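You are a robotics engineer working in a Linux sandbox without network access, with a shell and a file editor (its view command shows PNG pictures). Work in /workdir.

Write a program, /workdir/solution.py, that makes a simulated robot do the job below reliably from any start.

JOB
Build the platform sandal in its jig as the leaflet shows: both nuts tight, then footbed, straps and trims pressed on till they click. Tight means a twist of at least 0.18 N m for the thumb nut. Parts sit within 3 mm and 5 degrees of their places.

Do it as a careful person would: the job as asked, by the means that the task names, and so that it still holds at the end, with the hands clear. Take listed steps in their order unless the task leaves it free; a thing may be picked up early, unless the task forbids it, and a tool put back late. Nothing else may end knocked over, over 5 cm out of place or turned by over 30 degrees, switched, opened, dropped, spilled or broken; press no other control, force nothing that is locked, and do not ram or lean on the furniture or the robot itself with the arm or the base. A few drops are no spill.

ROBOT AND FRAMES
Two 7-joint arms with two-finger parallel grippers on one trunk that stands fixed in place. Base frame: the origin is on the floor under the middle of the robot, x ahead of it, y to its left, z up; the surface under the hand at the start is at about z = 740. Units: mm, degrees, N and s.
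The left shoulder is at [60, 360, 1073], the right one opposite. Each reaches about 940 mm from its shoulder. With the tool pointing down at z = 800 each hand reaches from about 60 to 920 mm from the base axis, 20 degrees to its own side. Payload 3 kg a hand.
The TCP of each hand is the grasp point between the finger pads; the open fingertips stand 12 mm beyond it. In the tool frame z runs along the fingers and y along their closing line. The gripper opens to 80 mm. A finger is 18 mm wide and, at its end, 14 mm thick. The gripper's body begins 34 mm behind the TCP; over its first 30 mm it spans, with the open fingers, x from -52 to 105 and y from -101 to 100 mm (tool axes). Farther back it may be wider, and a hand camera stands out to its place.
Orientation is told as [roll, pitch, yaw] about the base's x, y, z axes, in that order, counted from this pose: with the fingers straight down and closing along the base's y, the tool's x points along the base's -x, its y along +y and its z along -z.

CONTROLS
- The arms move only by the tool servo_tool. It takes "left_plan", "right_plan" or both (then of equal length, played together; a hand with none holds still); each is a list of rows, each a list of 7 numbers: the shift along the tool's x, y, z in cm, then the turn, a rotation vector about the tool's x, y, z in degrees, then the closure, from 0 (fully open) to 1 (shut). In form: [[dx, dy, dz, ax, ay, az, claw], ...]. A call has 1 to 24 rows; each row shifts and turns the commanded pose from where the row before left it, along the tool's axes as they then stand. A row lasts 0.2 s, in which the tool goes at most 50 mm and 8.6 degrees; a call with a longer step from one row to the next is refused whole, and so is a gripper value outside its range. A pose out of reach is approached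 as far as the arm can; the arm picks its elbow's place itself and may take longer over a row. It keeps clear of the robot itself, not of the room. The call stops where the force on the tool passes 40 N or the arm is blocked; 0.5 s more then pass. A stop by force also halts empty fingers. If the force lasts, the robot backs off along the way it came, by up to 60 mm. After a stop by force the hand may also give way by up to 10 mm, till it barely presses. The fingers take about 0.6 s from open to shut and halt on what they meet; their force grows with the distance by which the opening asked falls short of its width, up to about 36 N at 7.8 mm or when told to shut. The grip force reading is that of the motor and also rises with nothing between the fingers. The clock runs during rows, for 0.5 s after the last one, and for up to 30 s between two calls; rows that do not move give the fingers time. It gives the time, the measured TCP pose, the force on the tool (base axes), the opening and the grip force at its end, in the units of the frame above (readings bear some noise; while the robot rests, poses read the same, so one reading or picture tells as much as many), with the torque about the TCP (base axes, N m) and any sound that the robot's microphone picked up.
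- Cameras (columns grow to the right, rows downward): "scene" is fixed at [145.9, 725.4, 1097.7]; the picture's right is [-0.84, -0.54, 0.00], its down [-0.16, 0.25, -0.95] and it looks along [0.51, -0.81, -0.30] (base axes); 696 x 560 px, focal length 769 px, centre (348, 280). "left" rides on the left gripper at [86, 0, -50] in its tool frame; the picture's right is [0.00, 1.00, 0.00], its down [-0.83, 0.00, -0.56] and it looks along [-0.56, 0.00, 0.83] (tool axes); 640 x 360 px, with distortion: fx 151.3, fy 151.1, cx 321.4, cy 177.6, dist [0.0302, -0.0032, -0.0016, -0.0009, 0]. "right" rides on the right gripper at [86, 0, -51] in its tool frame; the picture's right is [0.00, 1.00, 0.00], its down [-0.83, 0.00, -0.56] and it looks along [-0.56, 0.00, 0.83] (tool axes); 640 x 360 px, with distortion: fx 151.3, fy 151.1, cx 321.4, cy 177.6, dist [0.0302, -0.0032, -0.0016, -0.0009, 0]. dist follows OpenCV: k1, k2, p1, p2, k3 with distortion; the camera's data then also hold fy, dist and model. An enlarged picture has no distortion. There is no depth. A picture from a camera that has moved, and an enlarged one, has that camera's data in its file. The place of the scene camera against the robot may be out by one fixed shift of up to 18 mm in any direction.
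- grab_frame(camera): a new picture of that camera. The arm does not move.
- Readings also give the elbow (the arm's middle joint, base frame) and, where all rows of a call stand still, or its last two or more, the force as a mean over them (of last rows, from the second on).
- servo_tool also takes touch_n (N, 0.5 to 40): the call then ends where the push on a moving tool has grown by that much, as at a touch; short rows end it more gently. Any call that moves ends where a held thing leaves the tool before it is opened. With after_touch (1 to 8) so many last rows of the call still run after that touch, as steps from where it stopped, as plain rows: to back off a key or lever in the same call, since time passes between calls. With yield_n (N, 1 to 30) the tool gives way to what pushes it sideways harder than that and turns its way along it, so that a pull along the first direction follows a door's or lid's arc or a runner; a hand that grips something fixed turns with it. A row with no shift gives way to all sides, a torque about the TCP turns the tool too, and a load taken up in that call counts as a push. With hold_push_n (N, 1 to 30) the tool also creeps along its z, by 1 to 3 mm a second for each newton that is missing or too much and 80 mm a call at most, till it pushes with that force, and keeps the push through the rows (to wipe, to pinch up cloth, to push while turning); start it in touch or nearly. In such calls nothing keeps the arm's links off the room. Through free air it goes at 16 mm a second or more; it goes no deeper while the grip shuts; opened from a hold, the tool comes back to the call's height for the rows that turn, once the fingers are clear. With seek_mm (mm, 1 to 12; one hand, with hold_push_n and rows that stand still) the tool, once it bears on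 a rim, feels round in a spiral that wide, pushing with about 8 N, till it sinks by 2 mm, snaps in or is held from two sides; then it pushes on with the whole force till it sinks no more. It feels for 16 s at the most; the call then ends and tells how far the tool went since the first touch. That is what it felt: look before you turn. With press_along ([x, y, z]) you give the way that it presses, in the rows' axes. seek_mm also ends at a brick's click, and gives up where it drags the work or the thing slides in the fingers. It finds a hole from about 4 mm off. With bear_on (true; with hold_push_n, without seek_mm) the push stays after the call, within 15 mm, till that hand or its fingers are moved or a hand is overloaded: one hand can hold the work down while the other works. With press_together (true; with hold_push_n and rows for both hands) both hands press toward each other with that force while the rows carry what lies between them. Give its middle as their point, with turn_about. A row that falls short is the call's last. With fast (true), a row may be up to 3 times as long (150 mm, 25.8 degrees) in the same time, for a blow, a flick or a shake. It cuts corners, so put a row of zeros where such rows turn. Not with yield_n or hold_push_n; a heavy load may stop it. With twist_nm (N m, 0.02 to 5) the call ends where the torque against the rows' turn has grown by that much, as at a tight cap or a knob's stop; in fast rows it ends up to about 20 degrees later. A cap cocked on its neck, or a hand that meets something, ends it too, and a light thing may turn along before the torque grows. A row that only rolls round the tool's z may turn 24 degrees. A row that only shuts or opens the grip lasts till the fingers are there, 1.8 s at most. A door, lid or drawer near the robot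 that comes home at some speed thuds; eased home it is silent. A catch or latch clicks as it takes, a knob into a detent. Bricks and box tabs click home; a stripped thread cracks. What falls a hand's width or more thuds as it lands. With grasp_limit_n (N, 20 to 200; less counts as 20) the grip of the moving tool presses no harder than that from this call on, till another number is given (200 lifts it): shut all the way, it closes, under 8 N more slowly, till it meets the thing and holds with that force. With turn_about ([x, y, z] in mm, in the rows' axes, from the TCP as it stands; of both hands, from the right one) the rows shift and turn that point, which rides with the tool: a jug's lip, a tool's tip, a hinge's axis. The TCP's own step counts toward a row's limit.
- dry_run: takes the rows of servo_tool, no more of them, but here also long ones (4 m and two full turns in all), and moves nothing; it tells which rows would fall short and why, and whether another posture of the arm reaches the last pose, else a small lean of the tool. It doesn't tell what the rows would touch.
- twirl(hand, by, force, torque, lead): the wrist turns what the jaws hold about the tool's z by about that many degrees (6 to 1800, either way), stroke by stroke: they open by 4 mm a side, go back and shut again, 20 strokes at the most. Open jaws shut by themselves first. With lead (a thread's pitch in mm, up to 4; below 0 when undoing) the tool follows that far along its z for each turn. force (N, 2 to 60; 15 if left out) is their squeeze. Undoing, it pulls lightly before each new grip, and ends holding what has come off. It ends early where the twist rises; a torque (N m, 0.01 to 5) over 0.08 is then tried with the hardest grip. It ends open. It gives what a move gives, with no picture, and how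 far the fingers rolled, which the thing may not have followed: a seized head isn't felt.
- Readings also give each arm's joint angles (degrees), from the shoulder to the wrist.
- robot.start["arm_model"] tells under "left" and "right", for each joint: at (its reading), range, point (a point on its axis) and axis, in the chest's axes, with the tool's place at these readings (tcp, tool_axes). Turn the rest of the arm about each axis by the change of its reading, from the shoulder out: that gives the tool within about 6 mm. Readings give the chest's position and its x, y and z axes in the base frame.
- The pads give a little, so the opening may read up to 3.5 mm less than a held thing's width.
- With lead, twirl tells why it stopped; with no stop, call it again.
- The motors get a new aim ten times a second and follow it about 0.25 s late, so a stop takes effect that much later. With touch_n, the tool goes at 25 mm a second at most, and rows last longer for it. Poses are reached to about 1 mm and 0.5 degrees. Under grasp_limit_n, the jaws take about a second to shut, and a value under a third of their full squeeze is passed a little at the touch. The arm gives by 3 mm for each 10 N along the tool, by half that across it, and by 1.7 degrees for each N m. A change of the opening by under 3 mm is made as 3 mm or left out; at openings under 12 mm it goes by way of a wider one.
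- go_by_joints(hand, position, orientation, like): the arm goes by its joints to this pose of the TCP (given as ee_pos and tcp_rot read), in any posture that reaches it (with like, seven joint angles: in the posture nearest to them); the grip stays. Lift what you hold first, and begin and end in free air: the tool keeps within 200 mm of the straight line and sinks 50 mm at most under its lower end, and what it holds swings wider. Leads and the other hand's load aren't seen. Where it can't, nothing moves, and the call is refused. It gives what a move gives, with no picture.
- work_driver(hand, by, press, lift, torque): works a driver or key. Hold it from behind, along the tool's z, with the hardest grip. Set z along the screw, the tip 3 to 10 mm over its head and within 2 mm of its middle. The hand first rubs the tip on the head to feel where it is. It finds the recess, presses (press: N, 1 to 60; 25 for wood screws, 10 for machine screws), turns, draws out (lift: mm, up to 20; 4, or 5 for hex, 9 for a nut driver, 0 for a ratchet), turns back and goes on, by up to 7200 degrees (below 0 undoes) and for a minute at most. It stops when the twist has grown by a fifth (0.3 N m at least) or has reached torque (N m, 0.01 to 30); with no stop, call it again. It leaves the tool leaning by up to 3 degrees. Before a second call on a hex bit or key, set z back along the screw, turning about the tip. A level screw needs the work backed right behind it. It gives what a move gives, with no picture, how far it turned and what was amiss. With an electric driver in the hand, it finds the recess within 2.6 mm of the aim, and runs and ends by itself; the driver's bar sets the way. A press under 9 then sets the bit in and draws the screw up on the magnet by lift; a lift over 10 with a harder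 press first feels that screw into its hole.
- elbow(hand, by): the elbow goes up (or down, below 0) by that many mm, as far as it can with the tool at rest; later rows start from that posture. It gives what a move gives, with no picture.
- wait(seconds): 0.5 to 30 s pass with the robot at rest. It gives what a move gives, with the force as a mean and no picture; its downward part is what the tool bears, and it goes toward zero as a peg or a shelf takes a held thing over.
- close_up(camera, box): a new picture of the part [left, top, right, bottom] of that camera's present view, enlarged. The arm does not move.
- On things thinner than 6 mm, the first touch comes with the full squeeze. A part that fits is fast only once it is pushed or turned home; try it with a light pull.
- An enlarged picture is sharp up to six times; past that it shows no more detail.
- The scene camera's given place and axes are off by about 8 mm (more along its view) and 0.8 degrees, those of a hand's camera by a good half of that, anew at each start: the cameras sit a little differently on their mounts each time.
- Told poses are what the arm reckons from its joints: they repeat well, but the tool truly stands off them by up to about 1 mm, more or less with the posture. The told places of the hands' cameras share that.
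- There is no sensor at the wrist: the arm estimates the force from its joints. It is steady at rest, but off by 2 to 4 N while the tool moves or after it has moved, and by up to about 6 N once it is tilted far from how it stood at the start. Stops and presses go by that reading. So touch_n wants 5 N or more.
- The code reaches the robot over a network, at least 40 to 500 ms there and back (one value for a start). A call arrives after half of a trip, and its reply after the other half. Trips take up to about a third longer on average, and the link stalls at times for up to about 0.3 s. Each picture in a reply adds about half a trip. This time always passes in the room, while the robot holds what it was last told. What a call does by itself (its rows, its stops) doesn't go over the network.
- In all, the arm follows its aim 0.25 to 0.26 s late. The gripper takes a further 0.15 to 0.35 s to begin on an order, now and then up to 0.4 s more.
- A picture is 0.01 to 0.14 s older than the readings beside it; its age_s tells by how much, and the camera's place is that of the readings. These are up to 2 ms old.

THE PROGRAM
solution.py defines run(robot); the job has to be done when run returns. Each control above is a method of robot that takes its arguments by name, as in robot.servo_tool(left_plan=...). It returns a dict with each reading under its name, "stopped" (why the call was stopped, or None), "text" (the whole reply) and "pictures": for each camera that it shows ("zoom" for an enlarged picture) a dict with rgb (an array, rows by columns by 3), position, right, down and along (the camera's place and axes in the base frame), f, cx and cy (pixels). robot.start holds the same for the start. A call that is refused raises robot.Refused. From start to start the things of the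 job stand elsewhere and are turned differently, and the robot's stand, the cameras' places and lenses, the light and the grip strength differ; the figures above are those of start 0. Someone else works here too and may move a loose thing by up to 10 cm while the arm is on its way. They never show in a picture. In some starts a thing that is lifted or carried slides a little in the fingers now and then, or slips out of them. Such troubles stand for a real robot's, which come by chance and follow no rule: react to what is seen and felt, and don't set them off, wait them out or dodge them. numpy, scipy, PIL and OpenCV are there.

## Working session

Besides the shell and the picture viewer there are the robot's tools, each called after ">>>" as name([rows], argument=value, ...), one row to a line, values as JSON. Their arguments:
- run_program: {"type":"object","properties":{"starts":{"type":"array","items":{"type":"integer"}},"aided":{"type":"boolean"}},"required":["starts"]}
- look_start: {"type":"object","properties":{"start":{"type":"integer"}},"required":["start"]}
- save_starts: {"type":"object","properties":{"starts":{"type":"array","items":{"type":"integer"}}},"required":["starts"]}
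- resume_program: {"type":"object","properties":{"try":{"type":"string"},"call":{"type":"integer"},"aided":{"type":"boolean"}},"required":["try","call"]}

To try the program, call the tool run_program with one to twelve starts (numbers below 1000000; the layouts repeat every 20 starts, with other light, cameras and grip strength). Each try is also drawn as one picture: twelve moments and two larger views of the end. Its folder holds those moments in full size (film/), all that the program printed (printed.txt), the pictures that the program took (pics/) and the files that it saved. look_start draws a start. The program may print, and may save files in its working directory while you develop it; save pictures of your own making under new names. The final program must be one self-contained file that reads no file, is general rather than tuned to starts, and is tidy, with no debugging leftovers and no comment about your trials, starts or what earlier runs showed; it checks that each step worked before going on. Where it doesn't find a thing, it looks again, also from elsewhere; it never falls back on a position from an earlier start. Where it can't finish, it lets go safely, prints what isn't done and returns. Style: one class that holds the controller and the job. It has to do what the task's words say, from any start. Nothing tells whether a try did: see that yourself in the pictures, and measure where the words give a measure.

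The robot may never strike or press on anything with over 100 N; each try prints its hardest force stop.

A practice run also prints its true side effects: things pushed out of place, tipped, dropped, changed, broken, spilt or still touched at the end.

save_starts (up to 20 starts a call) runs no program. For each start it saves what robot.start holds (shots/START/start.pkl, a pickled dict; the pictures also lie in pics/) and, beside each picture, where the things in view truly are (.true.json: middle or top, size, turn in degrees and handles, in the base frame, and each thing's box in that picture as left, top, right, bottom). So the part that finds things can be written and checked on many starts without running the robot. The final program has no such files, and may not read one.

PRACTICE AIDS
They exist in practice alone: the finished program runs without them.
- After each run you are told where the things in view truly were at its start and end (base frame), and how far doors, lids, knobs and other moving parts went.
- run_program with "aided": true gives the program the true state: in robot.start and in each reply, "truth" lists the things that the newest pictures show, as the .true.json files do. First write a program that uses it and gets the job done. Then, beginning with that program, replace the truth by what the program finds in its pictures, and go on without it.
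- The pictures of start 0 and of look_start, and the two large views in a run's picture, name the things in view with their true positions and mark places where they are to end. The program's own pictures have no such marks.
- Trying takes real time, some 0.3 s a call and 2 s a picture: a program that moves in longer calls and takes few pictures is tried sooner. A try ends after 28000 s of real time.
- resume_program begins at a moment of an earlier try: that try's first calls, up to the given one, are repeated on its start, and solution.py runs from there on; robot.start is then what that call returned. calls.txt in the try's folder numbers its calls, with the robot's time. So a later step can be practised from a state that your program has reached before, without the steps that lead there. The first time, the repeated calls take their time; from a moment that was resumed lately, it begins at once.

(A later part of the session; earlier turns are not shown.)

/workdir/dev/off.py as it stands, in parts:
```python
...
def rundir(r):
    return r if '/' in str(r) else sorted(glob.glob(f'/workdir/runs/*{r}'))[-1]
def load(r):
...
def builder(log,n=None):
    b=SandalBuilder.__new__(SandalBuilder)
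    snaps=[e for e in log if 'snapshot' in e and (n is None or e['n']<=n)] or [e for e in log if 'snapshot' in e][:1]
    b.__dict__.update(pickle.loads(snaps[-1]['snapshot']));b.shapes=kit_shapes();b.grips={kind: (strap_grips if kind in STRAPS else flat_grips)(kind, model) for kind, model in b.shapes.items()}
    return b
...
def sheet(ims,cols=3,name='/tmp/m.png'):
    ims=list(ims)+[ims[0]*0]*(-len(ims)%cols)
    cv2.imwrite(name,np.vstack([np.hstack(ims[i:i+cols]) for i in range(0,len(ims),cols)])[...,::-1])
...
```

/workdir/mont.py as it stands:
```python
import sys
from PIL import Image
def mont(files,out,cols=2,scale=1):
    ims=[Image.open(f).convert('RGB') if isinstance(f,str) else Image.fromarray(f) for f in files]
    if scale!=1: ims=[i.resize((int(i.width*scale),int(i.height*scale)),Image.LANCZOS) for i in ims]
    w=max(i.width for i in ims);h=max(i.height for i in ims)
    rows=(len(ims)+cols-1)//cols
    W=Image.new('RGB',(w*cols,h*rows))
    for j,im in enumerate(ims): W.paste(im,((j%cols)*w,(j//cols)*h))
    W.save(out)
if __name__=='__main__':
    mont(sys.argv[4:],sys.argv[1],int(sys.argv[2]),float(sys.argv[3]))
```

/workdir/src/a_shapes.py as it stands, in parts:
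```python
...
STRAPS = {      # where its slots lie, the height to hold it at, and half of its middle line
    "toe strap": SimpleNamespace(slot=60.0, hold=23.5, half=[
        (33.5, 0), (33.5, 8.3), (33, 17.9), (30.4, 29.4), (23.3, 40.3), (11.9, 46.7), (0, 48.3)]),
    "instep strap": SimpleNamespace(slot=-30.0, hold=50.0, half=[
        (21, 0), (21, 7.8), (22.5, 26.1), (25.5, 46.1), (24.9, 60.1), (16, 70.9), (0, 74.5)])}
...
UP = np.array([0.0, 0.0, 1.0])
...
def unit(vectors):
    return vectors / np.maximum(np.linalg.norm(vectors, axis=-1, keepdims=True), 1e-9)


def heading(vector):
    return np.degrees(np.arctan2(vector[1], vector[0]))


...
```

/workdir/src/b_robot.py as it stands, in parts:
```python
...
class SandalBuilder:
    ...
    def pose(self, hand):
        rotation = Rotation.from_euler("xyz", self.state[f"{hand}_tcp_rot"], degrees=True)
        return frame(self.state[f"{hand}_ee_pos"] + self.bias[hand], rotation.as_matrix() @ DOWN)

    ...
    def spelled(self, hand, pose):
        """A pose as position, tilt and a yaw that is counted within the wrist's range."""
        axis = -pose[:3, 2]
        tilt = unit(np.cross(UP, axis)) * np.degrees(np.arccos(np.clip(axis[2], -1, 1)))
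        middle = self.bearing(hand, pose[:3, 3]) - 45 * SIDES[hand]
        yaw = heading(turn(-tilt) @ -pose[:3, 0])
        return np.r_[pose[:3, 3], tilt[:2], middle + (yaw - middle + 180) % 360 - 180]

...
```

```bash
cd /workdir/dev; cat > /tmp/a.py <<'E'
from off import *
log,V=load('021_start29')
for e in log:
    if 'fit' in e and e['n']<46: print(e['n'],e['pose'][:3,3],round(heading(e['pose'][:3,0])),round(e['q'],2))
print([t for t in V[0].truth if 'outsole' in t['name']])
sheet([cv2.resize(v.rgb,(480,270)) for v in V[:16]],4)
for r,n in (('021_start21',214),('021_start27',283),('021_start27',333)):
    log,W=load(r)
    for e in log:
        if 'control' in e and n-1<=e['n']<=n+1 and e['control']=='servo_tool':
            h=[k[:-5] for k in e['args'] if k.endswith('_plan')][0];r_=e['reply']
            print(e['n'],r_[h+'_ee_pos'],r_[h+'_ft_force'],r_[h+'_ft_torque'],r_[h+'_grip_width'],r_[h+'_joint angles'],r_['stopped'],np.round(e['args'][h+'_plan'][0],2))
E
python - < /tmp/a.py | cut -c1-400
```

```text
5 [590.3 307.2 745.9] 167 0.92
8 [590.3 305.8 745.9] 167 0.87
11 [594.7 303.8 751.6] 167 0.81
14 [590.5 311.2 749.5] 167 0.89
17 [591.7 305.8 751.7] 167 0.91
20 [592.8 307.3 754. ] 167 0.78
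25 [590.  307.2 757.4] 167 0.87
28 [589.2 307.7 755.6] 167 0.81
31 [592.6 306.  758.8] 166 0.63
34 [591.1 305.9 754.6] 167 0.92
37 [591.5 304.  757. ] 167 0.75
40 [589.9 307.  755. ] 167 0.82
43 [592.2 307.1 752.3] 167 0.85
[{'name': 'sandal outsole', 'centre': [580.0, -130.0, 789.0], 'size': [224.0, 82.0, 78.0], 'yaw': -90.0, 'tilt': 0, 'foot_top_z': [750.0, 828.0]}]
213 [687.8, 13.2, 762.1] [0.0, -0.2, 1.8] [0.0, -0.15, 0.05] 38.5 [34.5, 54.6, -7.0, 81.9, 8.3, 44.1, -6.0] None [ 0.   0.   0.5  0.  -0.  -0.   0.5]
214 [687.7, 13.1, 762.1] [0.1, -0.1, 1.8] [0.0, -0.1, 0.04] 0.0 [34.5, 54.6, -7.0, 81.9, 8.3, 44.0, -6.0] None [0. 0. 0. 0. 0. 0. 1.]
215 [687.7, 13.1, 762.1] [0.0, -0.2, 2.0] [0.0, -0.14, 0.05] 38.0 [34.5, 54.6, -7.0, 81.9, 8.3, 44.0, -6.0] None [0.  0.  0.  0.  0.  0.  0.5]
282 [672.9, -208.1, 763.9] [-1.1, -0.3, 1.6] [-0.09, -0.16, 0.03] 33.7 [135.2, -82.7, -107.7, 100.7, -85.9, 71.2, 39.0] None [ 0.   0.   0.5 -0.  -0.   0.   0.6]
283 [672.8, -208.4, 764.1] [-1.4, 1.8, -0.6] [-0.34, -0.21, -0.02] 25.1 [135.1, -82.7, -107.7, 100.9, -86.0, 71.1, 39.1] stopped in row 1 (right hand): the force on the tool passed its limit at 40 N (the readings are from after the stop); the commanded pose is now the measured one [0. 0. 0. 0. 0. 0. 1.]
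284 [672.4, -207.8, 793.8] [-1.7, 0.8, -2.0] [-0.03, -0.28, 0.1] 0.0 [134.2, -80.5, -105.4, 102.1, -83.7, 72.9, 39.0] None [-0.  0. -1.  0.  0.  0.  1.]
332 [671.2, -205.7, 763.8] [-1.0, 0.3, 2.1] [-0.22, 0.01, 0.14] 34.3 [135.0, -83.2, -107.3, 101.0, -86.5, 71.6, -109.4] None [-0.   0.   0.5 -0.  -0.   0.   0.6]
333 [671.3, -205.8, 763.9] [-0.8, 1.4, 0.0] [-0.11, -0.12, 0.05] 25.7 [135.1, -83.2, -107.3, 100.9, -86.3, 71.7, -109.5] stopped in row 1 (right hand): the force on the tool passed its limit at 40 N (the readings are from after the stop); the commanded pose is now the measured one [0. 0. 0. 0. 0. 0. 1.]
334 [670.9, -205.9, 793.9] [0.4, 1.2, -1.9] [-0.2, -0.02, -0.12] 20.1 [134.1, -81.0, -105.0, 102.3, -84.1, 73.5, -109.6] None [ 0.  0. -1.  0.  0. -0.  1.]
```

View /tmp/m.png

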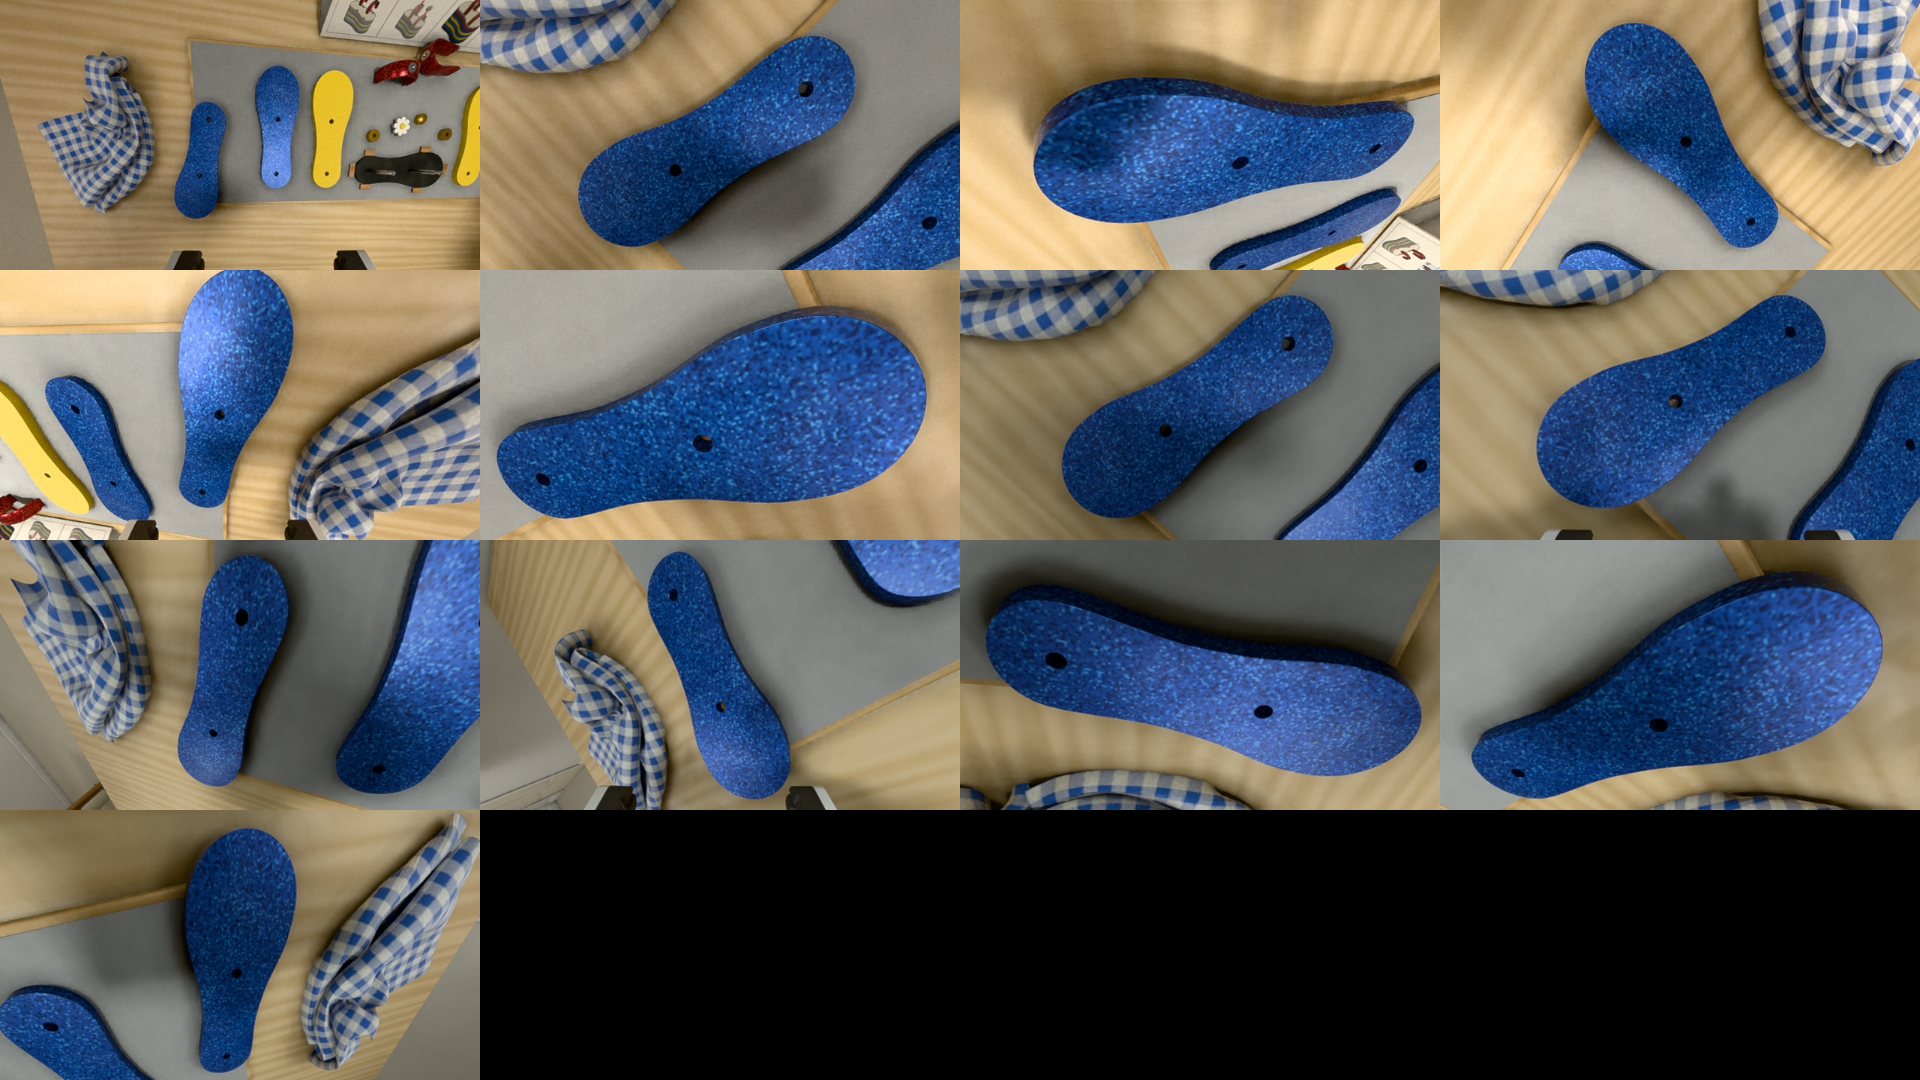

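```bash
cd /workdir/dev; cat > /tmp/a.py <<'E'
from off import *
ims=[]
log,V=load('021_start27')
for v in V:
    if v.n in (279,281,285,329,331,335): ims.append(cv2.resize(v.rgb,(640,360)))
    if v.n in (281,331): print([t for t in v.truth if 'button' in t['name'] or 'outsole' in t['name']])
log,V=load('021_start21')
for v in V:
    if v.n in (210,212): ims.append(cv2.resize(v.rgb,(640,360)));print([t['centre'] for t in v.truth if 'nut' in t['name']])
print([[t['centre'] for t in v.truth if 'nut' in t['name']] for v in V if 216<v.n<250])
print([e['note'][:300] for e in log if 'note' in e and 214<e['n']<275])
sheet(ims,3)
E
python - < /tmp/a.py | cut -c1-1200; sed -n 60,68p ../runs/021_start27/notes.txt | cut -c1-300
```

```text
[{'name': 'strap button', 'centre': [670.0, -207.0, 757.0], 'size': [22.0, 22.0, 14.0], 'yaw': 61.0, 'tilt': 0, 'foot_top_z': [750.0, 764.0]}, {'name': 'sandal outsole', 'centre': [580.0, -179.0, 789.0], 'size': [224.0, 82.0, 78.0], 'yaw': -90.0, 'tilt': 0, 'foot_top_z': [750.0, 828.0]}]
[{'name': 'strap button', 'centre': [670.0, -205.0, 757.0], 'size': [22.0, 22.0, 14.0], 'yaw': 61.0, 'tilt': 0, 'foot_top_z': [750.0, 764.0]}, {'name': 'sandal outsole', 'centre': [580.0, -179.0, 789.0], 'size': [224.0, 82.0, 78.0], 'yaw': -90.0, 'tilt': 0, 'foot_top_z': [750.0, 828.0]}]
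[[690.0, 10.0, 755.0], [690.0, -170.0, 755.0]]
[[679.0, 27.0, 755.0], [690.0, -170.0, 755.0]]
[[[657.0, 61.0, 755.0], [690.0, -170.0, 755.0]], [[657.0, 61.0, 755.0], [690.0, -170.0, 755.0]], [[657.0, 61.0, 755.0], [690.0, -170.0, 755.0]], [[657.0, 61.0, 755.0], [690.0, -170.0, 755.0]], [[657.0, 61.0, 755.0], [690.0, -170.0, 755.0]], [[657.0, 61.0, 755.0], [690.0, -170.0, 755.0]], [[657.0, 61.0, 755.0], [690.0, -170.0, 755.0]], [[657.0, 61.0, 755.0], [690.0, -170.0, 755.0]], [[657.0, 61.0, 755.0], [690.0, -170.0, 755.0]], [[657.0, 61.0, 755.0], [690.0, -170.0, 755.0]], [[657.0, 61.0, 755.0], [690.0, -170.0, 755.0]], [[657.0, 61.0, 755.0], [690.0, -170.0, 755.0]], [[657.0, 61.0, 755.0], [690.0, -170.0, 755.0]], [[657.0, 61.0, 755.0], [690.0, -170.0, 755.0]], [[657.0, 61.0, 755.0], [690.0, -170.0, 755.0]]]
["TROUBLE ['carry_out', 'fetch', 'take', 'take'] Trouble('the fingers missed the nut')", 'STEP 5 nut AGAIN', "survey [('but', 654, -295, 754, 0.88), ('nut', 657, 60, 754, 0.87), ('foo', 655, -480, 757, 0.84), ('dai', 688, -52, 755, 0.79), ('nut', 690, -170, 754, 0.72), ('toe', 774, -44, 761, 0.64), ('ins', 761, -112, 760, 0.59)]", '  inspect [0.79, 0.8, 0.9, 0.9] [-0.  -0.6  0.1] [ 0.   0.  15.2]', '  inspect [0.93, 0.94, 0.93, 0.94] [0.2 0.2 0. ] [0. 0. 0.]']
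228 t347 set_down [658.  34. 763.   0.  -0. 105.]
229 t351 TROUBLE ['set_down', 'set_down', 'travel', 'move'] Trouble('the right arm did not get through (out of reach)')
229 t351 STEP 3 yellow layer AGAIN
231 t353 set_down [ 672. -207.  763.    0.   -0.   16.]
233 t358   feel 6 True [ 0.4 -0.2  1.9] [-0.3, 0.9, -1.3] None
272 t410 survey [('foo', 655, -580, 757, 0.84), ('but', 670, -206, 754, 0.79), ('blu', 657, 222, 755, 0.77), ('dai', 690, -150, 756, 0.76), ('yel', 656, -353, 759, 0.72), ('nut', 672, -95, 754, 0.71), ('nut', 691, -270, 754, 0.69), ('ins', 757, -218, 762, 0.66)]
279 t478   inspect [0.82, 0.87, 0.81, 0.87] [ 1.8 -1.7  0.1] [-0.   0.   0.1]
281 t479   inspect [0.78, 0.87, 0.77, 0.87] [-0.1  0.2  0.1] [ 0.  -0.  -0.4]
282 t482   feel 10 False [ 0.5 -0.4  0.9] [-1.1, -0.3, 1.6] None
```

View /tmp/m.png

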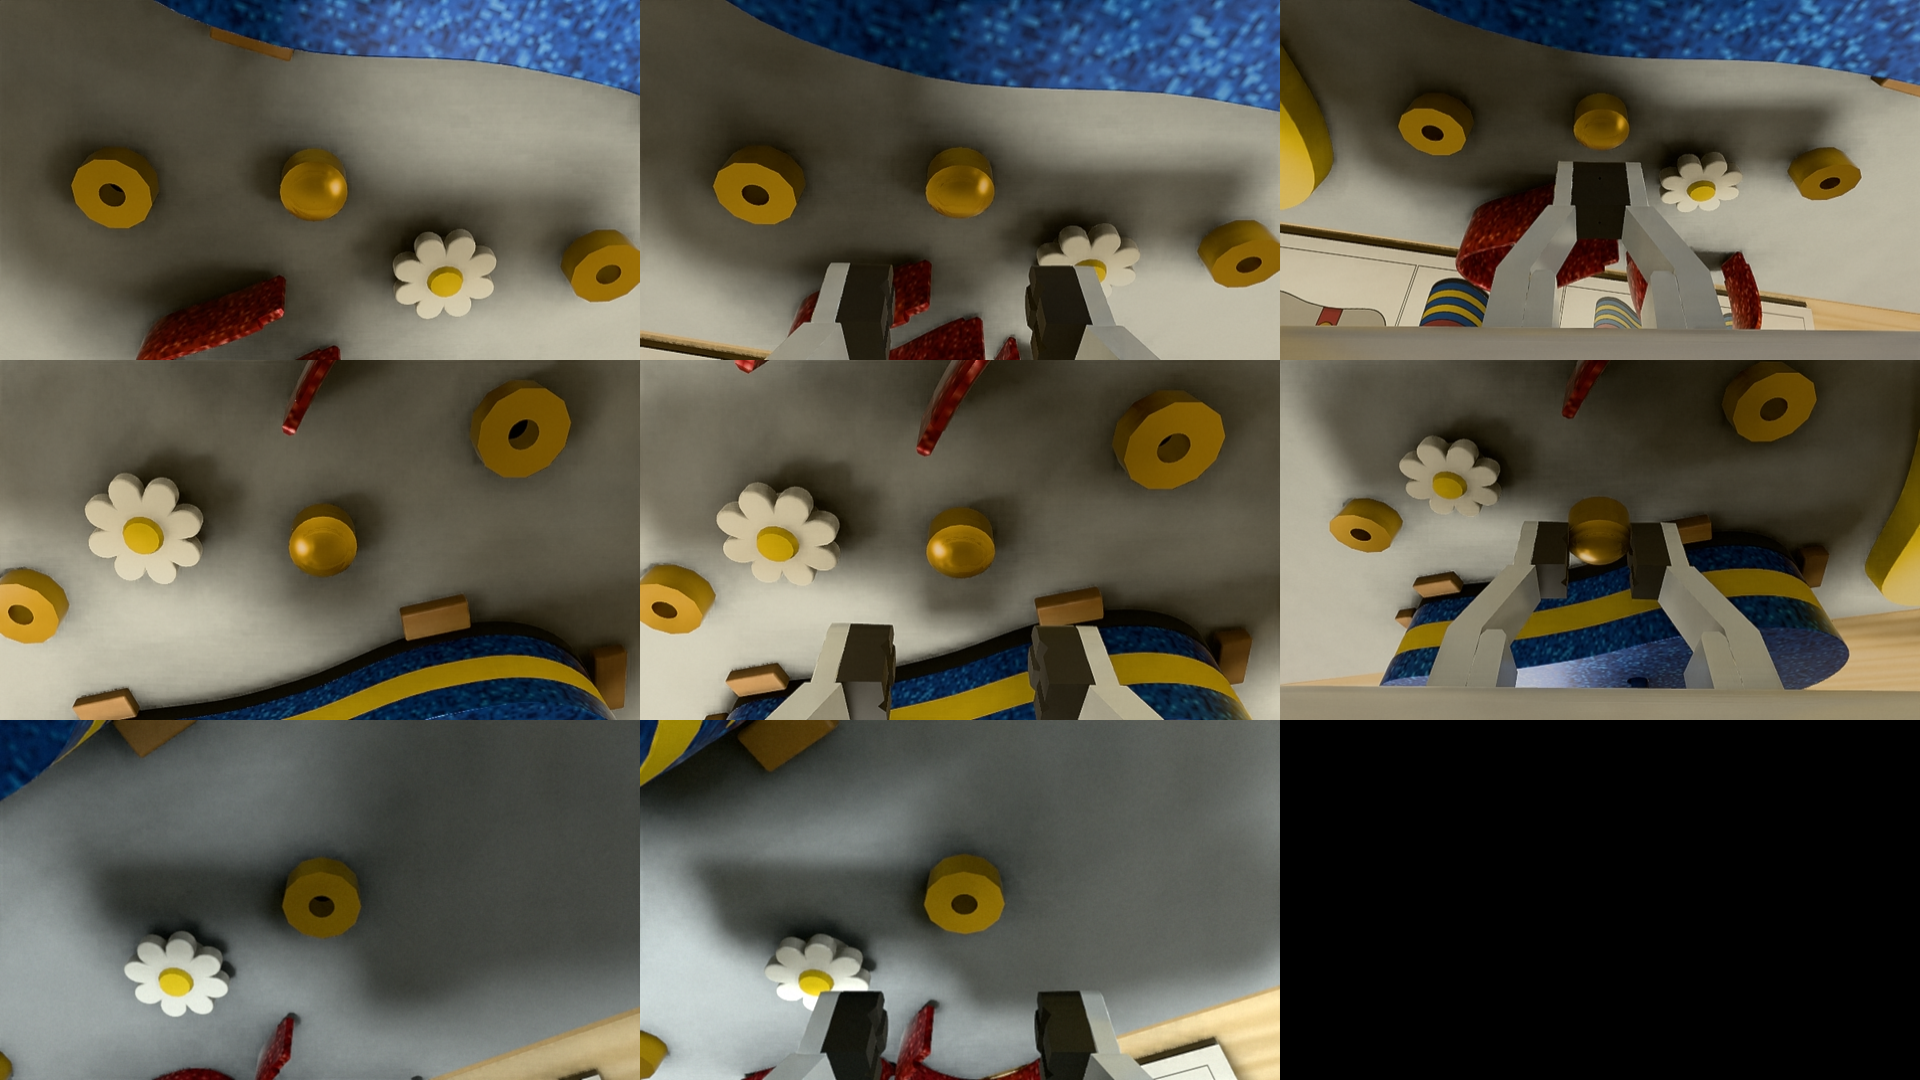

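```bash
cd /workdir/dev; cat > /tmp/a.py <<'E'
from off import *
for run,h in (('021_start27','right'),):
    log=pickle.load(open(rundir(run)+'/log.pkl','rb'));b=builder(log);last=None
    for e in log:
        if 'note' in e and e['note'].startswith(('STEP','take')): print('   ',e['note'][:60])
        if 'control' in e and h+'_elbow' in e['reply'] and e['n']<230:
            r=e['reply'];b.state=r;T=b.pose(h);w=T[:3,3]-207*T[:3,2]-b.shoulder[h];el=np.array(r[h+'_elbow'])-b.shoulder[h]
            u=unit(w);up=unit(UP-u*u[2]);sw=np.degrees(np.arctan2(el@np.cross(u,up),el@up))
            if last is None or np.abs(np.array(r[h+'_joint angles'])-last).max()>25:
                last=np.array(r[h+'_joint angles']);print(e['n'],b.spelled(h,T).round(),'sw',round(sw),last.round())
st=pickle.load(open('/workdir/shots/0/start.pkl','rb'));print(st['arm_model']['right'])
E
python - < /tmp/a.py | cut -c1-1200
```

```text
    STEP 0 blue layer 
1 [ 500. -419. 1023.    0.   -0.   -0.] sw 1 [ -5. -14.  -3. 142.  -1.  52.  -7.]
29 [ 522. -229.  959.    6.  -18.  168.] sw 2 [  28.   -7.  -13.  153.   -2.   15. -152.]
33 [ 576. -220.  876.   19.    1.  149.] sw -7 [  28.   16.  -16.  130.   40.   38. -168.]
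36 [ 522. -142.  830.  -11.  -30.  104.] sw -33 [ 91.  38. -50. 144.  34.  -3. -88.]
39 [ 574. -236.  918.   16.    0.   64.] sw -14 [ 61.  15. -51. 131.  41.  44. -84.]
42 [ 581. -158.  861.   -8.   -8.   14.] sw -37 [ 85.  40. -60. 126.  42.  36. -17.]
45 [ 540. -198.  882.    7.  -19.  -41.] sw -27 [ 90.  25. -63. 141.  72.  19.   7.]
47 [ 500. -420. 1024.   -0.   -0.    0.] sw -23 [ 113.   27. -123.  141.   27.   57.  -28.]
69 [ 590. -455.  998.   -4.  -21.  171.] sw -3 [ 128.    4. -138.  141.    6.   21. -186.]
76 [ 480. -383. 1001.    0.   -0.  178.] sw -14 [ 137.   21. -140.  147.   18.   50. -195.]
78 [ 595. -257.  997.    4.  -21.  178.] sw -3 [ 135.    3. -124.  141.    8.   19. -173.]
86 [ 635. -473.  865.    2.   -0.  180.] sw 22 [ 129.  -31. -140.  118.  -28.   41. -173.]
    take blue layer right w 57 [ 636. -470.  766.    2.   -0.  1
94 [ 581. -159.  857.    1.   -1.   90.] sw 31 [ 147.  -35. -126.  124.  -44.   42.  -40.]
    STEP 1 yellow layer 
105 [635.   0. 864.   0.   0. 180.] sw 58 [ 163.  -64. -114.   92.  -62.   68. -117.]
    take yellow layer right w 57 [636.   1. 766.   0.  -0. 179.]
113 [ 581. -157.  857.    0.   -0.   90.] sw 51 [ 135.  -53. -110.  121.  -63.   57.  -30.]
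    STEP 2 blue layer 
135 [ 499. -419. 1023.   -0.   -0.   -0.] sw 39 [ 65. -40. -68. 139. -41.  65.  24.]
    take blue layer left w 57 [626. 109. 763.  -0.  -0.  -0.] co
    STEP 3 yellow layer 
158 [ 670. -209.  863.   -0.   -0.   15.] sw 43 [ 143.  -49. -122.  106.  -52.   55.   30.]
    take button right w 22.0 [ 670. -208.  764.    0.   -1.   14
166 [659.  24. 819.  -0.  -0. 100.] sw 91 [164. -93. -93.  82. -93.  87. -35.]
    STEP 3 yellow layer AGAIN
169 [ 671. -207.  805.    0.   -1.   15.] sw 79 [ 133.  -82. -103.  104.  -86.   75.   40.]
174 [ 500. -420. 1022.    0.   -0.   -0.] sw 75 [ 81. -74. -71. 136. -65.  91.  40.]
199 [ 533. -487.  998.   -6.  -20.  171.] sw 79 [  71.  -79.  -76.  143.  -90.   77. -134.]
203 [ 556. -301. 1003.    1.  -10.  178.] sw 75 [  98.  -73.  -77.  134.  -76.   81. -123.]
218 [ 534. -490.  996.   -6.  -21.  178.] sw 80 [  70.  -80.  -77.  143.  -91.   76. -141.]
221 [ 672. -208.  862.   -0.    0.   15.] sw 77 [132. -78. -98. 103. -80.  80.  38.]
    take button right w 22.0 [ 672. -207.  763.    0.   -0.   16
229 [658.  25. 817.   0.  -0. 101.] sw 93 [164. -95. -91.  81. -95.  88. -36.]
    STEP 3 yellow layer AGAIN
    take button right w 22.0 [ 672. -207.  763.    0.   -0.   15
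    STEP 3 yellow layer AGAIN
    take button right w 22.0 [ 671. -206.  763.   -0.    0.  164
    STEP 3 yellow layer AGAIN
    take button right w 22.0 [ 672. -205.  763.    0.   -0.   15
    STEP 3 yellow layer AGAIN
{'at': [12.94, -13.98, 7.92, 135.1, 2.15, 58.85, 19.35], 'range': [[-164.0, 164.0], [-99.0, 99.0], [-164.0, 164.0], [6.0, 174.0], [-164.0, 164.0], [-33.0, 179.0], [-209.0, 119.0]], 'point': [[60.0, -360.0, 0.0], [60.0, -360.0, 0.0], [-14.4, -377.1, 306.6], [60.3, -348.3, 326.4], [409.1, -221.5, 197.8], [409.1, -221.5, 197.8], [492.0, -192.3, 90.7]], 'axis': [[0.0, 0.0, 1.0], [-0.224, 0.9746, 0.0], [-0.2355, -0.0541, 0.9704], [-0.3522, 0.9353, -0.0333], [0.8063, 0.2851, -0.5183], [-0.334, 0.9426, -0.0012], [-0.0008, -0.0015, -1.0]], 'slides': [False, False, False, False, False, False, False], 'tcp': [491.9, -192.4, -9.3], 'tool_axes': [[-1.0, -0.0029, 0.0008], [-0.0029, 1.0, -0.0015], [-0.0008, -0.0015, -1.0]]}
```

```bash
cd /workdir/dev; cat > /tmp/a.py <<'E'
from off import *
import re
rows={}
for d in sorted(glob.glob('/workdir/runs/021*')):
    N=open(d+'/notes.txt').read().split('\n');kind=None
    for i,l in enumerate(N):
        m=re.search(r'STEP \d+ (.*?) ?(AGAIN)?$',l)
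        if m: kind=m.group(1)
        if '   lower' in l:
            j=i
            while 'feel 6' not in N[j]: j-=1
            f=lambda s:' '.join(re.sub(r'\s+',' ',s).split(' ')[2:])
            rows.setdefault(kind,[]).append(d[-2:]+' '+' | '.join(f(x)[:62] for x in N[j:i+1] if 'servo_tool' not in x))
for k in ('footbed','toe strap','instep strap','daisy','button','nut'):
    print(k)
    for r in rows[k]: print('  ',r[:190])
for k in ('blue layer','yellow layer'):
    print(k,len(rows[k]))
    for r in rows[k]:
        if 'feel 6 True' in r: print('  ',r[:190])
E
python - < /tmp/a.py
```

```text
footbed
   20 feel 6 True [ 0.2 -0.1 2.9] [1.1, -0.4, 0.6] None | lower True [ 0.2 -0.1 0.9] the force on the tool changed by as
   21 feel 6 True [ 0.8 -0.2 2.9] [0.2, 1.6, -2.4] None | lower True [ 0.8 -0.2 0.9] the force on the tool changed by as
   23 feel 6 True [-0.8 0.2 2.9] [1.4, 2.4, 1.2] None | lower True [-0.8 0.2 0.9] the force on the tool changed by as 
   24 feel 6 True [0.2 0.5 3. ] [-0.4, 0.9, 0.3] None | lower True [0.2 0.5 1. ] the force on the tool changed by as m
   25 feel 6 True [ 0.7 -0. 3.1] [-1.6, -1.3, 0.2] None | lower True [ 0.7 -0. 1.1] the force on the tool changed by as 
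   26 feel 6 True [0.2 0.4 3.6] [1.0, 0.5, 2.0] None | lower True [0.2 0.4 1.6] the force on the tool changed by as m
   28 feel 6 True [0.9 0.6 3.6] [1.0, -0.5, 0.0] None | lower True [0.9 0.6 1.6] the force on the tool changed by as m
   30 feel 6 True [0. 0.1 2.2] [-1.1, -1.2, 1.5] None | lower True [0. 0.1 0.2] the force on the tool changed by as mu
   31 feel 6 True [-0.5 -0.2 3.3] [-1.2, -1.1, 1.8] None | lower True [-0.5 -0.2 1.3] the force on the tool changed by as
   35 feel 6 True [-0.2 0.3 2.9] [1.6, 0.8, 0.4] None | lower True [-0.2 0.3 0.9] the force on the tool changed by as 
toe strap
   20 feel 6 True [ 0.5 -0.3 6.3] [1.2, 1.1, 1.0] None | lower True [ 0.5 -0.3 4.3] the force on the tool changed by as
   21 feel 6 True [ 0.3 -0.8 5.9] [-1.1, 3.9, 1.4] None | lower True [ 0.3 -0.8 3.9] the force on the tool changed by as
   23 feel 6 True [ 0.2 -0.2 4.6] [-1.7, 0.8, 2.0] None | lower True [ 0.2 -0.2 2.6] the force on the tool changed by as
   24 feel 6 True [-0.1 -0.7 12.4] [-0.4, -0.5, 0.0] None | nudge [0.1 1. 8.4] None | lower True [-0.7 1.9 2.7] it sank and bears again, or is held 
   25 feel 6 True [ 0.2 -0.1 4.9] [-1.2, -1.3, 0.7] None | lower True [ 0.2 -0.1 2.9] the force on the tool changed by as
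   26 feel 6 True [0.5 0.4 4.5] [-0.9, -1.2, 3.1] None | lower True [0.5 0.4 2.5] the force on the tool changed by as m
   28 feel 6 True [ 0.6 -0.3 4.8] [1.5, -0.5, 0.8] None | lower True [ 0.6 -0.3 2.8] the force on the tool changed by as
   30 feel 6 True [ 0. -0.9 5.4] [0.8, -0.1, 0.9] None | lower True [ 0. -0.9 3.4] the force on the tool changed by as 
   31 feel 6 True [0.5 0.3 5. ] [0.0, 0.3, -0.7] None | lower True [0.5 0.3 3. ] the force on the tool changed by as m
   35 feel 6 True [ 0.9 -0.2 5.3] [0.3, 0.2, 1.7] None | lower True [ 0.9 -0.2 3.3] the force on the tool changed by as
instep strap
   20 feel 6 True [ 0.2 -0.8 3.3] [0.8, -0.5, 2.3] None | lower True [ 0.2 -0.8 1.3] the force on the tool changed by as
   21 feel 6 True [ 0.4 -0.1 4.9] [-0.2, -0.9, 1.8] None | lower True [ 0.4 -0.1 2.9] the force on the tool changed by as
   23 feel 6 True [-0.5 0.8 5.1] [-0.5, -0.6, 1.8] None | lower True [-0.5 0.8 3.1] the force on the tool changed by as 
   24 feel 6 True [-0.2 0.7 12.7] [0.7, 1.3, -0.3] None | nudge [ 0.2 0.8 10.5] None | lower True [-2.4 -0.3 3.2] it sank and bears again, or is held
   25 feel 6 True [-0.2 -0.5 5.5] [2.7, -2.8, 1.1] None | lower True [-0.2 -0.5 3.5] the force on the tool changed by as
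   26 feel 6 True [-0. 0.1 5. ] [0.5, 1.6, -0.5] None | lower True [-0. 0.1 3. ] the force on the tool changed by as m
   28 feel 6 True [-0.3 -0.6 5.2] [-0.8, -0.4, -1.5] None | lower True [-0.3 -0.6 3.2] the force on the tool changed by as
   30 feel 6 True [ 0.5 -0.3 7.2] [1.3, 0.4, 2.7] None | lower True [ 0.5 -0.3 5.2] the force on the tool changed by as
   31 feel 6 True [ 0.2 0.1 12.8] [-0.3, 0.1, 0.9] None | nudge [ 0.3 0.2 10.7] None | lower True [ 0.1 -0.7 3.8] it sank and bears again, or is held
   35 feel 6 True [ 0.4 0.4 13.2] [0.1, -1.3, 2.0] None | nudge [ 0.3 0.2 11.1] None | lower True [ 0.8 -0.8 3.7] it sank and bears again, or is held
daisy
   20 feel 6 True [ 0.2 -0.1 7.3] [-0.3, 0.4, 1.3] None | nudge [0.3 0. 5.2] None | lower False [-7.9 -7.8 4.4] 
   20 feel 6 True [-0.3 -0.3 6.7] [-0.5, 0.5, 0.4] None | nudge [ 1.2 -0.4 2.8] None | lower True [ 2.5 -0.2 1.4] 
   20 feel 6 True [0.2 0.1 9.4] [-0.4, -0.2, 0.4] None | nudge [ 0.6 -0.2 7.2] None | lower False [-1.3 -2.1 6.9] 
   20 feel 6 True [-0.1 0. 9.1] [0.3, 0.0, 0.8] None | nudge [ 0.7 -0.4 6.8] None | lower False [0.7 0.1 6. ] 
   20 feel 6 True [ 0.7 -0.3 9.1] [-0.6, 0.2, 2.0] None | nudge [ 1.2 -0.3 6.9] None | lower False [ 1.2 -3.4 6.9] 
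   20 feel 6 True [0.3 0.5 9.3] [-0.9, 0.7, 0.1] None | nudge [0.2 0.3 7.2] None | lower False [1.5 3.1 6.8] 
   20 feel 6 True [ 1.3 -0.1 9.2] [-0.8, 0.3, 1.2] None | nudge [ 1.7 -0.2 7. ] None | lower False [2.9 2.3 6.6] 
   20 feel 6 True [ 0. -0.1 9.4] [-0.7, -0.1, 0.7] None | nudge [ 0.9 -0.2 7.1] None | lower False [ 2.6 -2. 6.8] 
   20 feel 6 True [1. 0.1 9.4] [-1.7, -0.7, -0.6] None | nudge [0.9 0.2 7.3] None | lower False [ 2.7 -0.3 5.9] 
   20 feel 6 True [0.1 0. 9.2] [0.8, -0.8, 0.9] None | nudge [0.6 0.1 7. ] None | lower False [ 2.4 -1.8 6.8] 
   21 feel 6 True [-0.3 0.2 6.6] [0.3, 3.1, 0.1] None | nudge [-0.2 0.4 4.4] None | lower True [-1.9 -0.2 0.9] 
   23 feel 6 True [0.2 0. 6.8] [-0.9, -1.9, 2.3] None | nudge [0.4 0.1 4.7] None | lower False [-4.3 -1.8 2.5] 
   23 feel 6 True [0.4 0.7 9.1] [1.5, 1.2, 2.2] None | nudge [0.9 0.4 7. ] None | lower False [2.7 2.2 6.5] 
   23 feel 6 True [ 0.3 -0.2 8.8] [0.7, -0.4, 2.4] None | nudge [ 1.1 -0.4 6.7] None | lower True [ 2.1 -1.1 2.2] 
   24 feel 6 True [0.9 0.4 7.1] [-2.2, 0.2, -0.7] None | nudge [1.6 0.5 4.7] None | lower True [-0.8 -0.9 0.9] 
   25 feel 6 True [0.7 0.1 7.5] [-0.2, -1.5, 0.1] None | nudge [1.3 0. 5.1] None | lower True [-1.2 0.2 1.3] 
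   26 feel 6 True [-0.2 0.1 8. ] [0.2, -0.5, 1.1] None | nudge [0. 0.1 5.9] None | lower True [-3.4 0.2 1.8] 
   28 feel 6 True [0.2 1. 7.9] [0.8, -0.8, 0.4] None | nudge [0.4 1. 5.8] None | lower True [-4.1 -0.7 2.3] 
   30 feel 6 True [-0.2 0.5 8.2] [1.3, -0.5, 0.9] None | nudge [0.3 0.3 6.1] None | lower True [-2.1 -0.3 2.4] 
   31 feel 6 True [ 0.2 -0.5 7.2] [-0.1, -1.3, 0.8] None | nudge [ 0.6 -0.5 5.1] None | lower True [-3.5 0.3 1.6] 
   35 feel 6 True [-0.4 0. 7.5] [1.2, -0.1, -0.5] None | nudge [0.6 0.3 5.4] None | lower False [-7.9 -7.9 4.7] 
   35 feel 6 True [ 0.5 -0.4 9.5] [0.3, 1.5, -0.8] None | nudge [ 1.7 -0.7 7.5] None | lower False [-1.2 -1.3 4.9] 
   35 feel 6 True [0.2 0. 7.4] [0.0, -0.2, 0.3] None | nudge [0.5 0. 5.3] None | lower False [ 0.6 -2.5 3. ] 
   35 feel 6 True [ 0.3 -0.2 9.5] [-0.5, -1.4, -0.2] None | nudge [ 1.6 -0.7 7.2] None | lower False [1. 1.7 6.8] 
   35 feel 6 True [ 0.8 -0.3 9.3] [1.4, 0.1, 1.2] None | nudge [ 1.7 -0.8 7.3] None | lower False [4.7 0.2 2.7] 
   35 feel 6 True [ 0.6 0.3 11.8] [2.4, -0.4, 0.2] None | nudge [ 1.1 -0. 9.8] None | lower True [-0.8 -0.4 5.9] it sank and bears again, or is held
button
   21 feel 6 True [ 0.4 -0.3 2.7] [2.6, 0.7, -0.8] snap | lower True [ 0.4 -0.3 0.7] the force on the tool changed by as
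   24 feel 6 True [-0. -0.1 2.5] [1.0, 0.1, 0.2] snap | lower True [-0. -0.1 0.5] the force on the tool changed by as 
   25 feel 6 True [ 0.1 -0.6 2.9] [0.0, -1.3, -1.9] snap | lower True [ 0.1 -0.6 0.9] the force on the tool changed by as
   26 feel 6 True [ 0.3 -0.2 3.1] [0.6, -1.7, 1.7] snap | lower True [ 0.3 -0.2 1.1] the force on the tool changed by as
   28 feel 6 True [-0.1 -0.1 2.9] [-1.1, 0.5, -0.9] snap | lower True [-0.1 -0.1 0.9] the force on the tool changed by as
   30 feel 6 True [0.1 0.5 7.2] [0.0, -1.2, -1.3] None | nudge [0.2 0.7 4.7] None | lower True [-0.6 -0.8 0.6] it sank and bears again, or is held
   31 feel 6 True [ 0. -0.4 2.8] [-1.1, 0.5, 1.7] snap | lower True [ 0. -0.4 0.8] the force on the tool changed by as 
nut
   20 feel 6 True [-1.2 -0.4 9.9] [-2.8, -2.6, 2.4] None | lower True [-2.1 -0.9 6.9] it sank and bears again, or is held
   20 feel 6 True [-0.1 -0.2 11. ] [1.4, -1.3, 1.1] None | lower True [-1. 1.1 9.2] it sank and bears again, or is held f
   21 feel 6 True [ 0.6 -0. 10.5] [0.9, 0.0, -1.8] None | lower True [-0.5 -0.8 8.5] it sank and bears again, or is held
   21 feel 6 True [ 0.1 -0.7 13.3] [0.4, -1.1, 2.6] None | lower True [2.8 2. 9.3] it sank and bears again, or is held fr
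   23 feel 6 True [-0.1 0.6 12.8] [4.3, 2.7, 3.1] None | lower False [0.3 0.9 7.5] 
   23 feel 6 True [ 0.2 -0. 11.6] [-1.0, 2.0, 1.6] None | lower True [ 0.3 -0.5 9.5] it sank and bears again, or is held
   23 feel 6 True [-1.2 0.7 10.6] [-1.2, 2.9, 2.9] None | lower True [-2.9 0.3 8.4] it sank and bears again, or is held 
   24 feel 6 True [-0.1 0.5 12.8] [-0.8, -1.4, 0.0] None | lower True [ 0.4 -0.8 8.2] it sank and bears again, or is held
   24 feel 6 True [ 0.2 0.2 13.2] [-0.2, 0.1, 0.2] None | lower True [-1.5 0.3 8.8] it sank and bears again, or is held 
   25 feel 6 True [-0.2 -1.2 10.1] [0.4, -1.4, -1.1] None | lower True [-2. -2.3 8.5] it sank and bears again, or is held 
   25 feel 6 True [-0.8 -0.2 10.8] [-1.1, -1.1, -0.2] None | lower False [-2.1 1.4 8.3] 
   25 feel 6 True [-0. 0.2 12.8] [-1.4, -0.2, -0.7] None | lower False [-0.1 0.5 7.4] 
   25 feel 6 True [-0.1 -0.2 10.8] [-1.3, -1.6, -0.4] None | lower True [-1.4 -0.3 8.6] it sank and bears again, or is held
   26 feel 6 True [-0.5 -0.2 12.8] [1.1, -0.7, -0.5] None | lower True [-1.9 0.8 8.1] it sank and bears again, or is held 
   26 feel 6 True [-0.9 1. 11.2] [1.0, -0.9, -0.1] None | lower True [-1.8 0.2 8.8] it sank and bears again, or is held 
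   28 feel 6 True [ 0.6 -0.4 9.9] [1.6, 0.5, -0.2] None | lower True [ 1.1 -1.6 7.8] it sank and bears again, or is held
   28 feel 6 True [-0.7 -0.1 11.1] [0.4, -0.6, -0.5] None | lower True [-5.1 2. 10.1] it sank and bears again, or is held 
   30 feel 6 True [-0.4 0.5 12.5] [1.0, -0.9, 1.3] None | lower True [-4.5 0.6 9. ] it sank and bears again, or is held 
   30 feel 6 True [ 0.1 -0.5 12.6] [0.0, -0.5, 0.8] None | lower True [-4.5 0.2 8.5] it sank and bears again, or is held 
   31 feel 6 True [-0.5 -0.2 10. ] [0.3, 1.0, 0.4] None | lower True [1.5 1.7 7.6] it sank and bears again, or is held f
   31 feel 6 True [-0.6 -0.2 11. ] [-0.6, -0.6, 1.5] None | lower True [-1.1 -0.1 8.8] it sank and bears again, or is held
   35 feel 6 True [-0.3 -0.2 10. ] [0.7, 0.6, -1.4] None | lower True [-1.5 -1. 8.2] it sank and bears again, or is held 
   35 feel 6 True [-0.6 0. 10.6] [-1.4, -0.2, -1.9] None | lower True [-2. -0.6 8.6] it sank and bears again, or is held 
blue layer 32
   21 feel 6 True [ 0.2 0. 11.3] [-2.0, -0.1, 1.9] None | lower True [-0.2 2.3 -0.1] it sank and bears again, or is held
   26 feel 6 True [ 0. -0.1 11.1] [-0.4, 1.2, -1.1] None | lower True [ 0. 2.3 -0.1] it sank and bears again, or is held 
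   27 feel 6 True [ 0.3 0.5 10.9] [1.1, -0.1, 2.4] None | lower True [-1.5 0.2 32.2] it sank and bears again, or is held
   30 feel 6 True [ 0.1 0.3 10.3] [1.0, -0.7, 0.4] None | lower True [-0.7 -1.2 -0.2] it sank and bears again, or is hel
yellow layer 24
   21 feel 6 True [ 0.5 -0.2 10.8] [0.9, 0.1, -4.4] None | lower True [-0.1 0.2 -0.3] it sank and bears again, or is held
   28 feel 6 True [-0.2 -0.4 10.9] [-0.2, 1.3, -1.4] None | lower True [-1.9 -1.5 0.4] it sank and bears again, or is held
```

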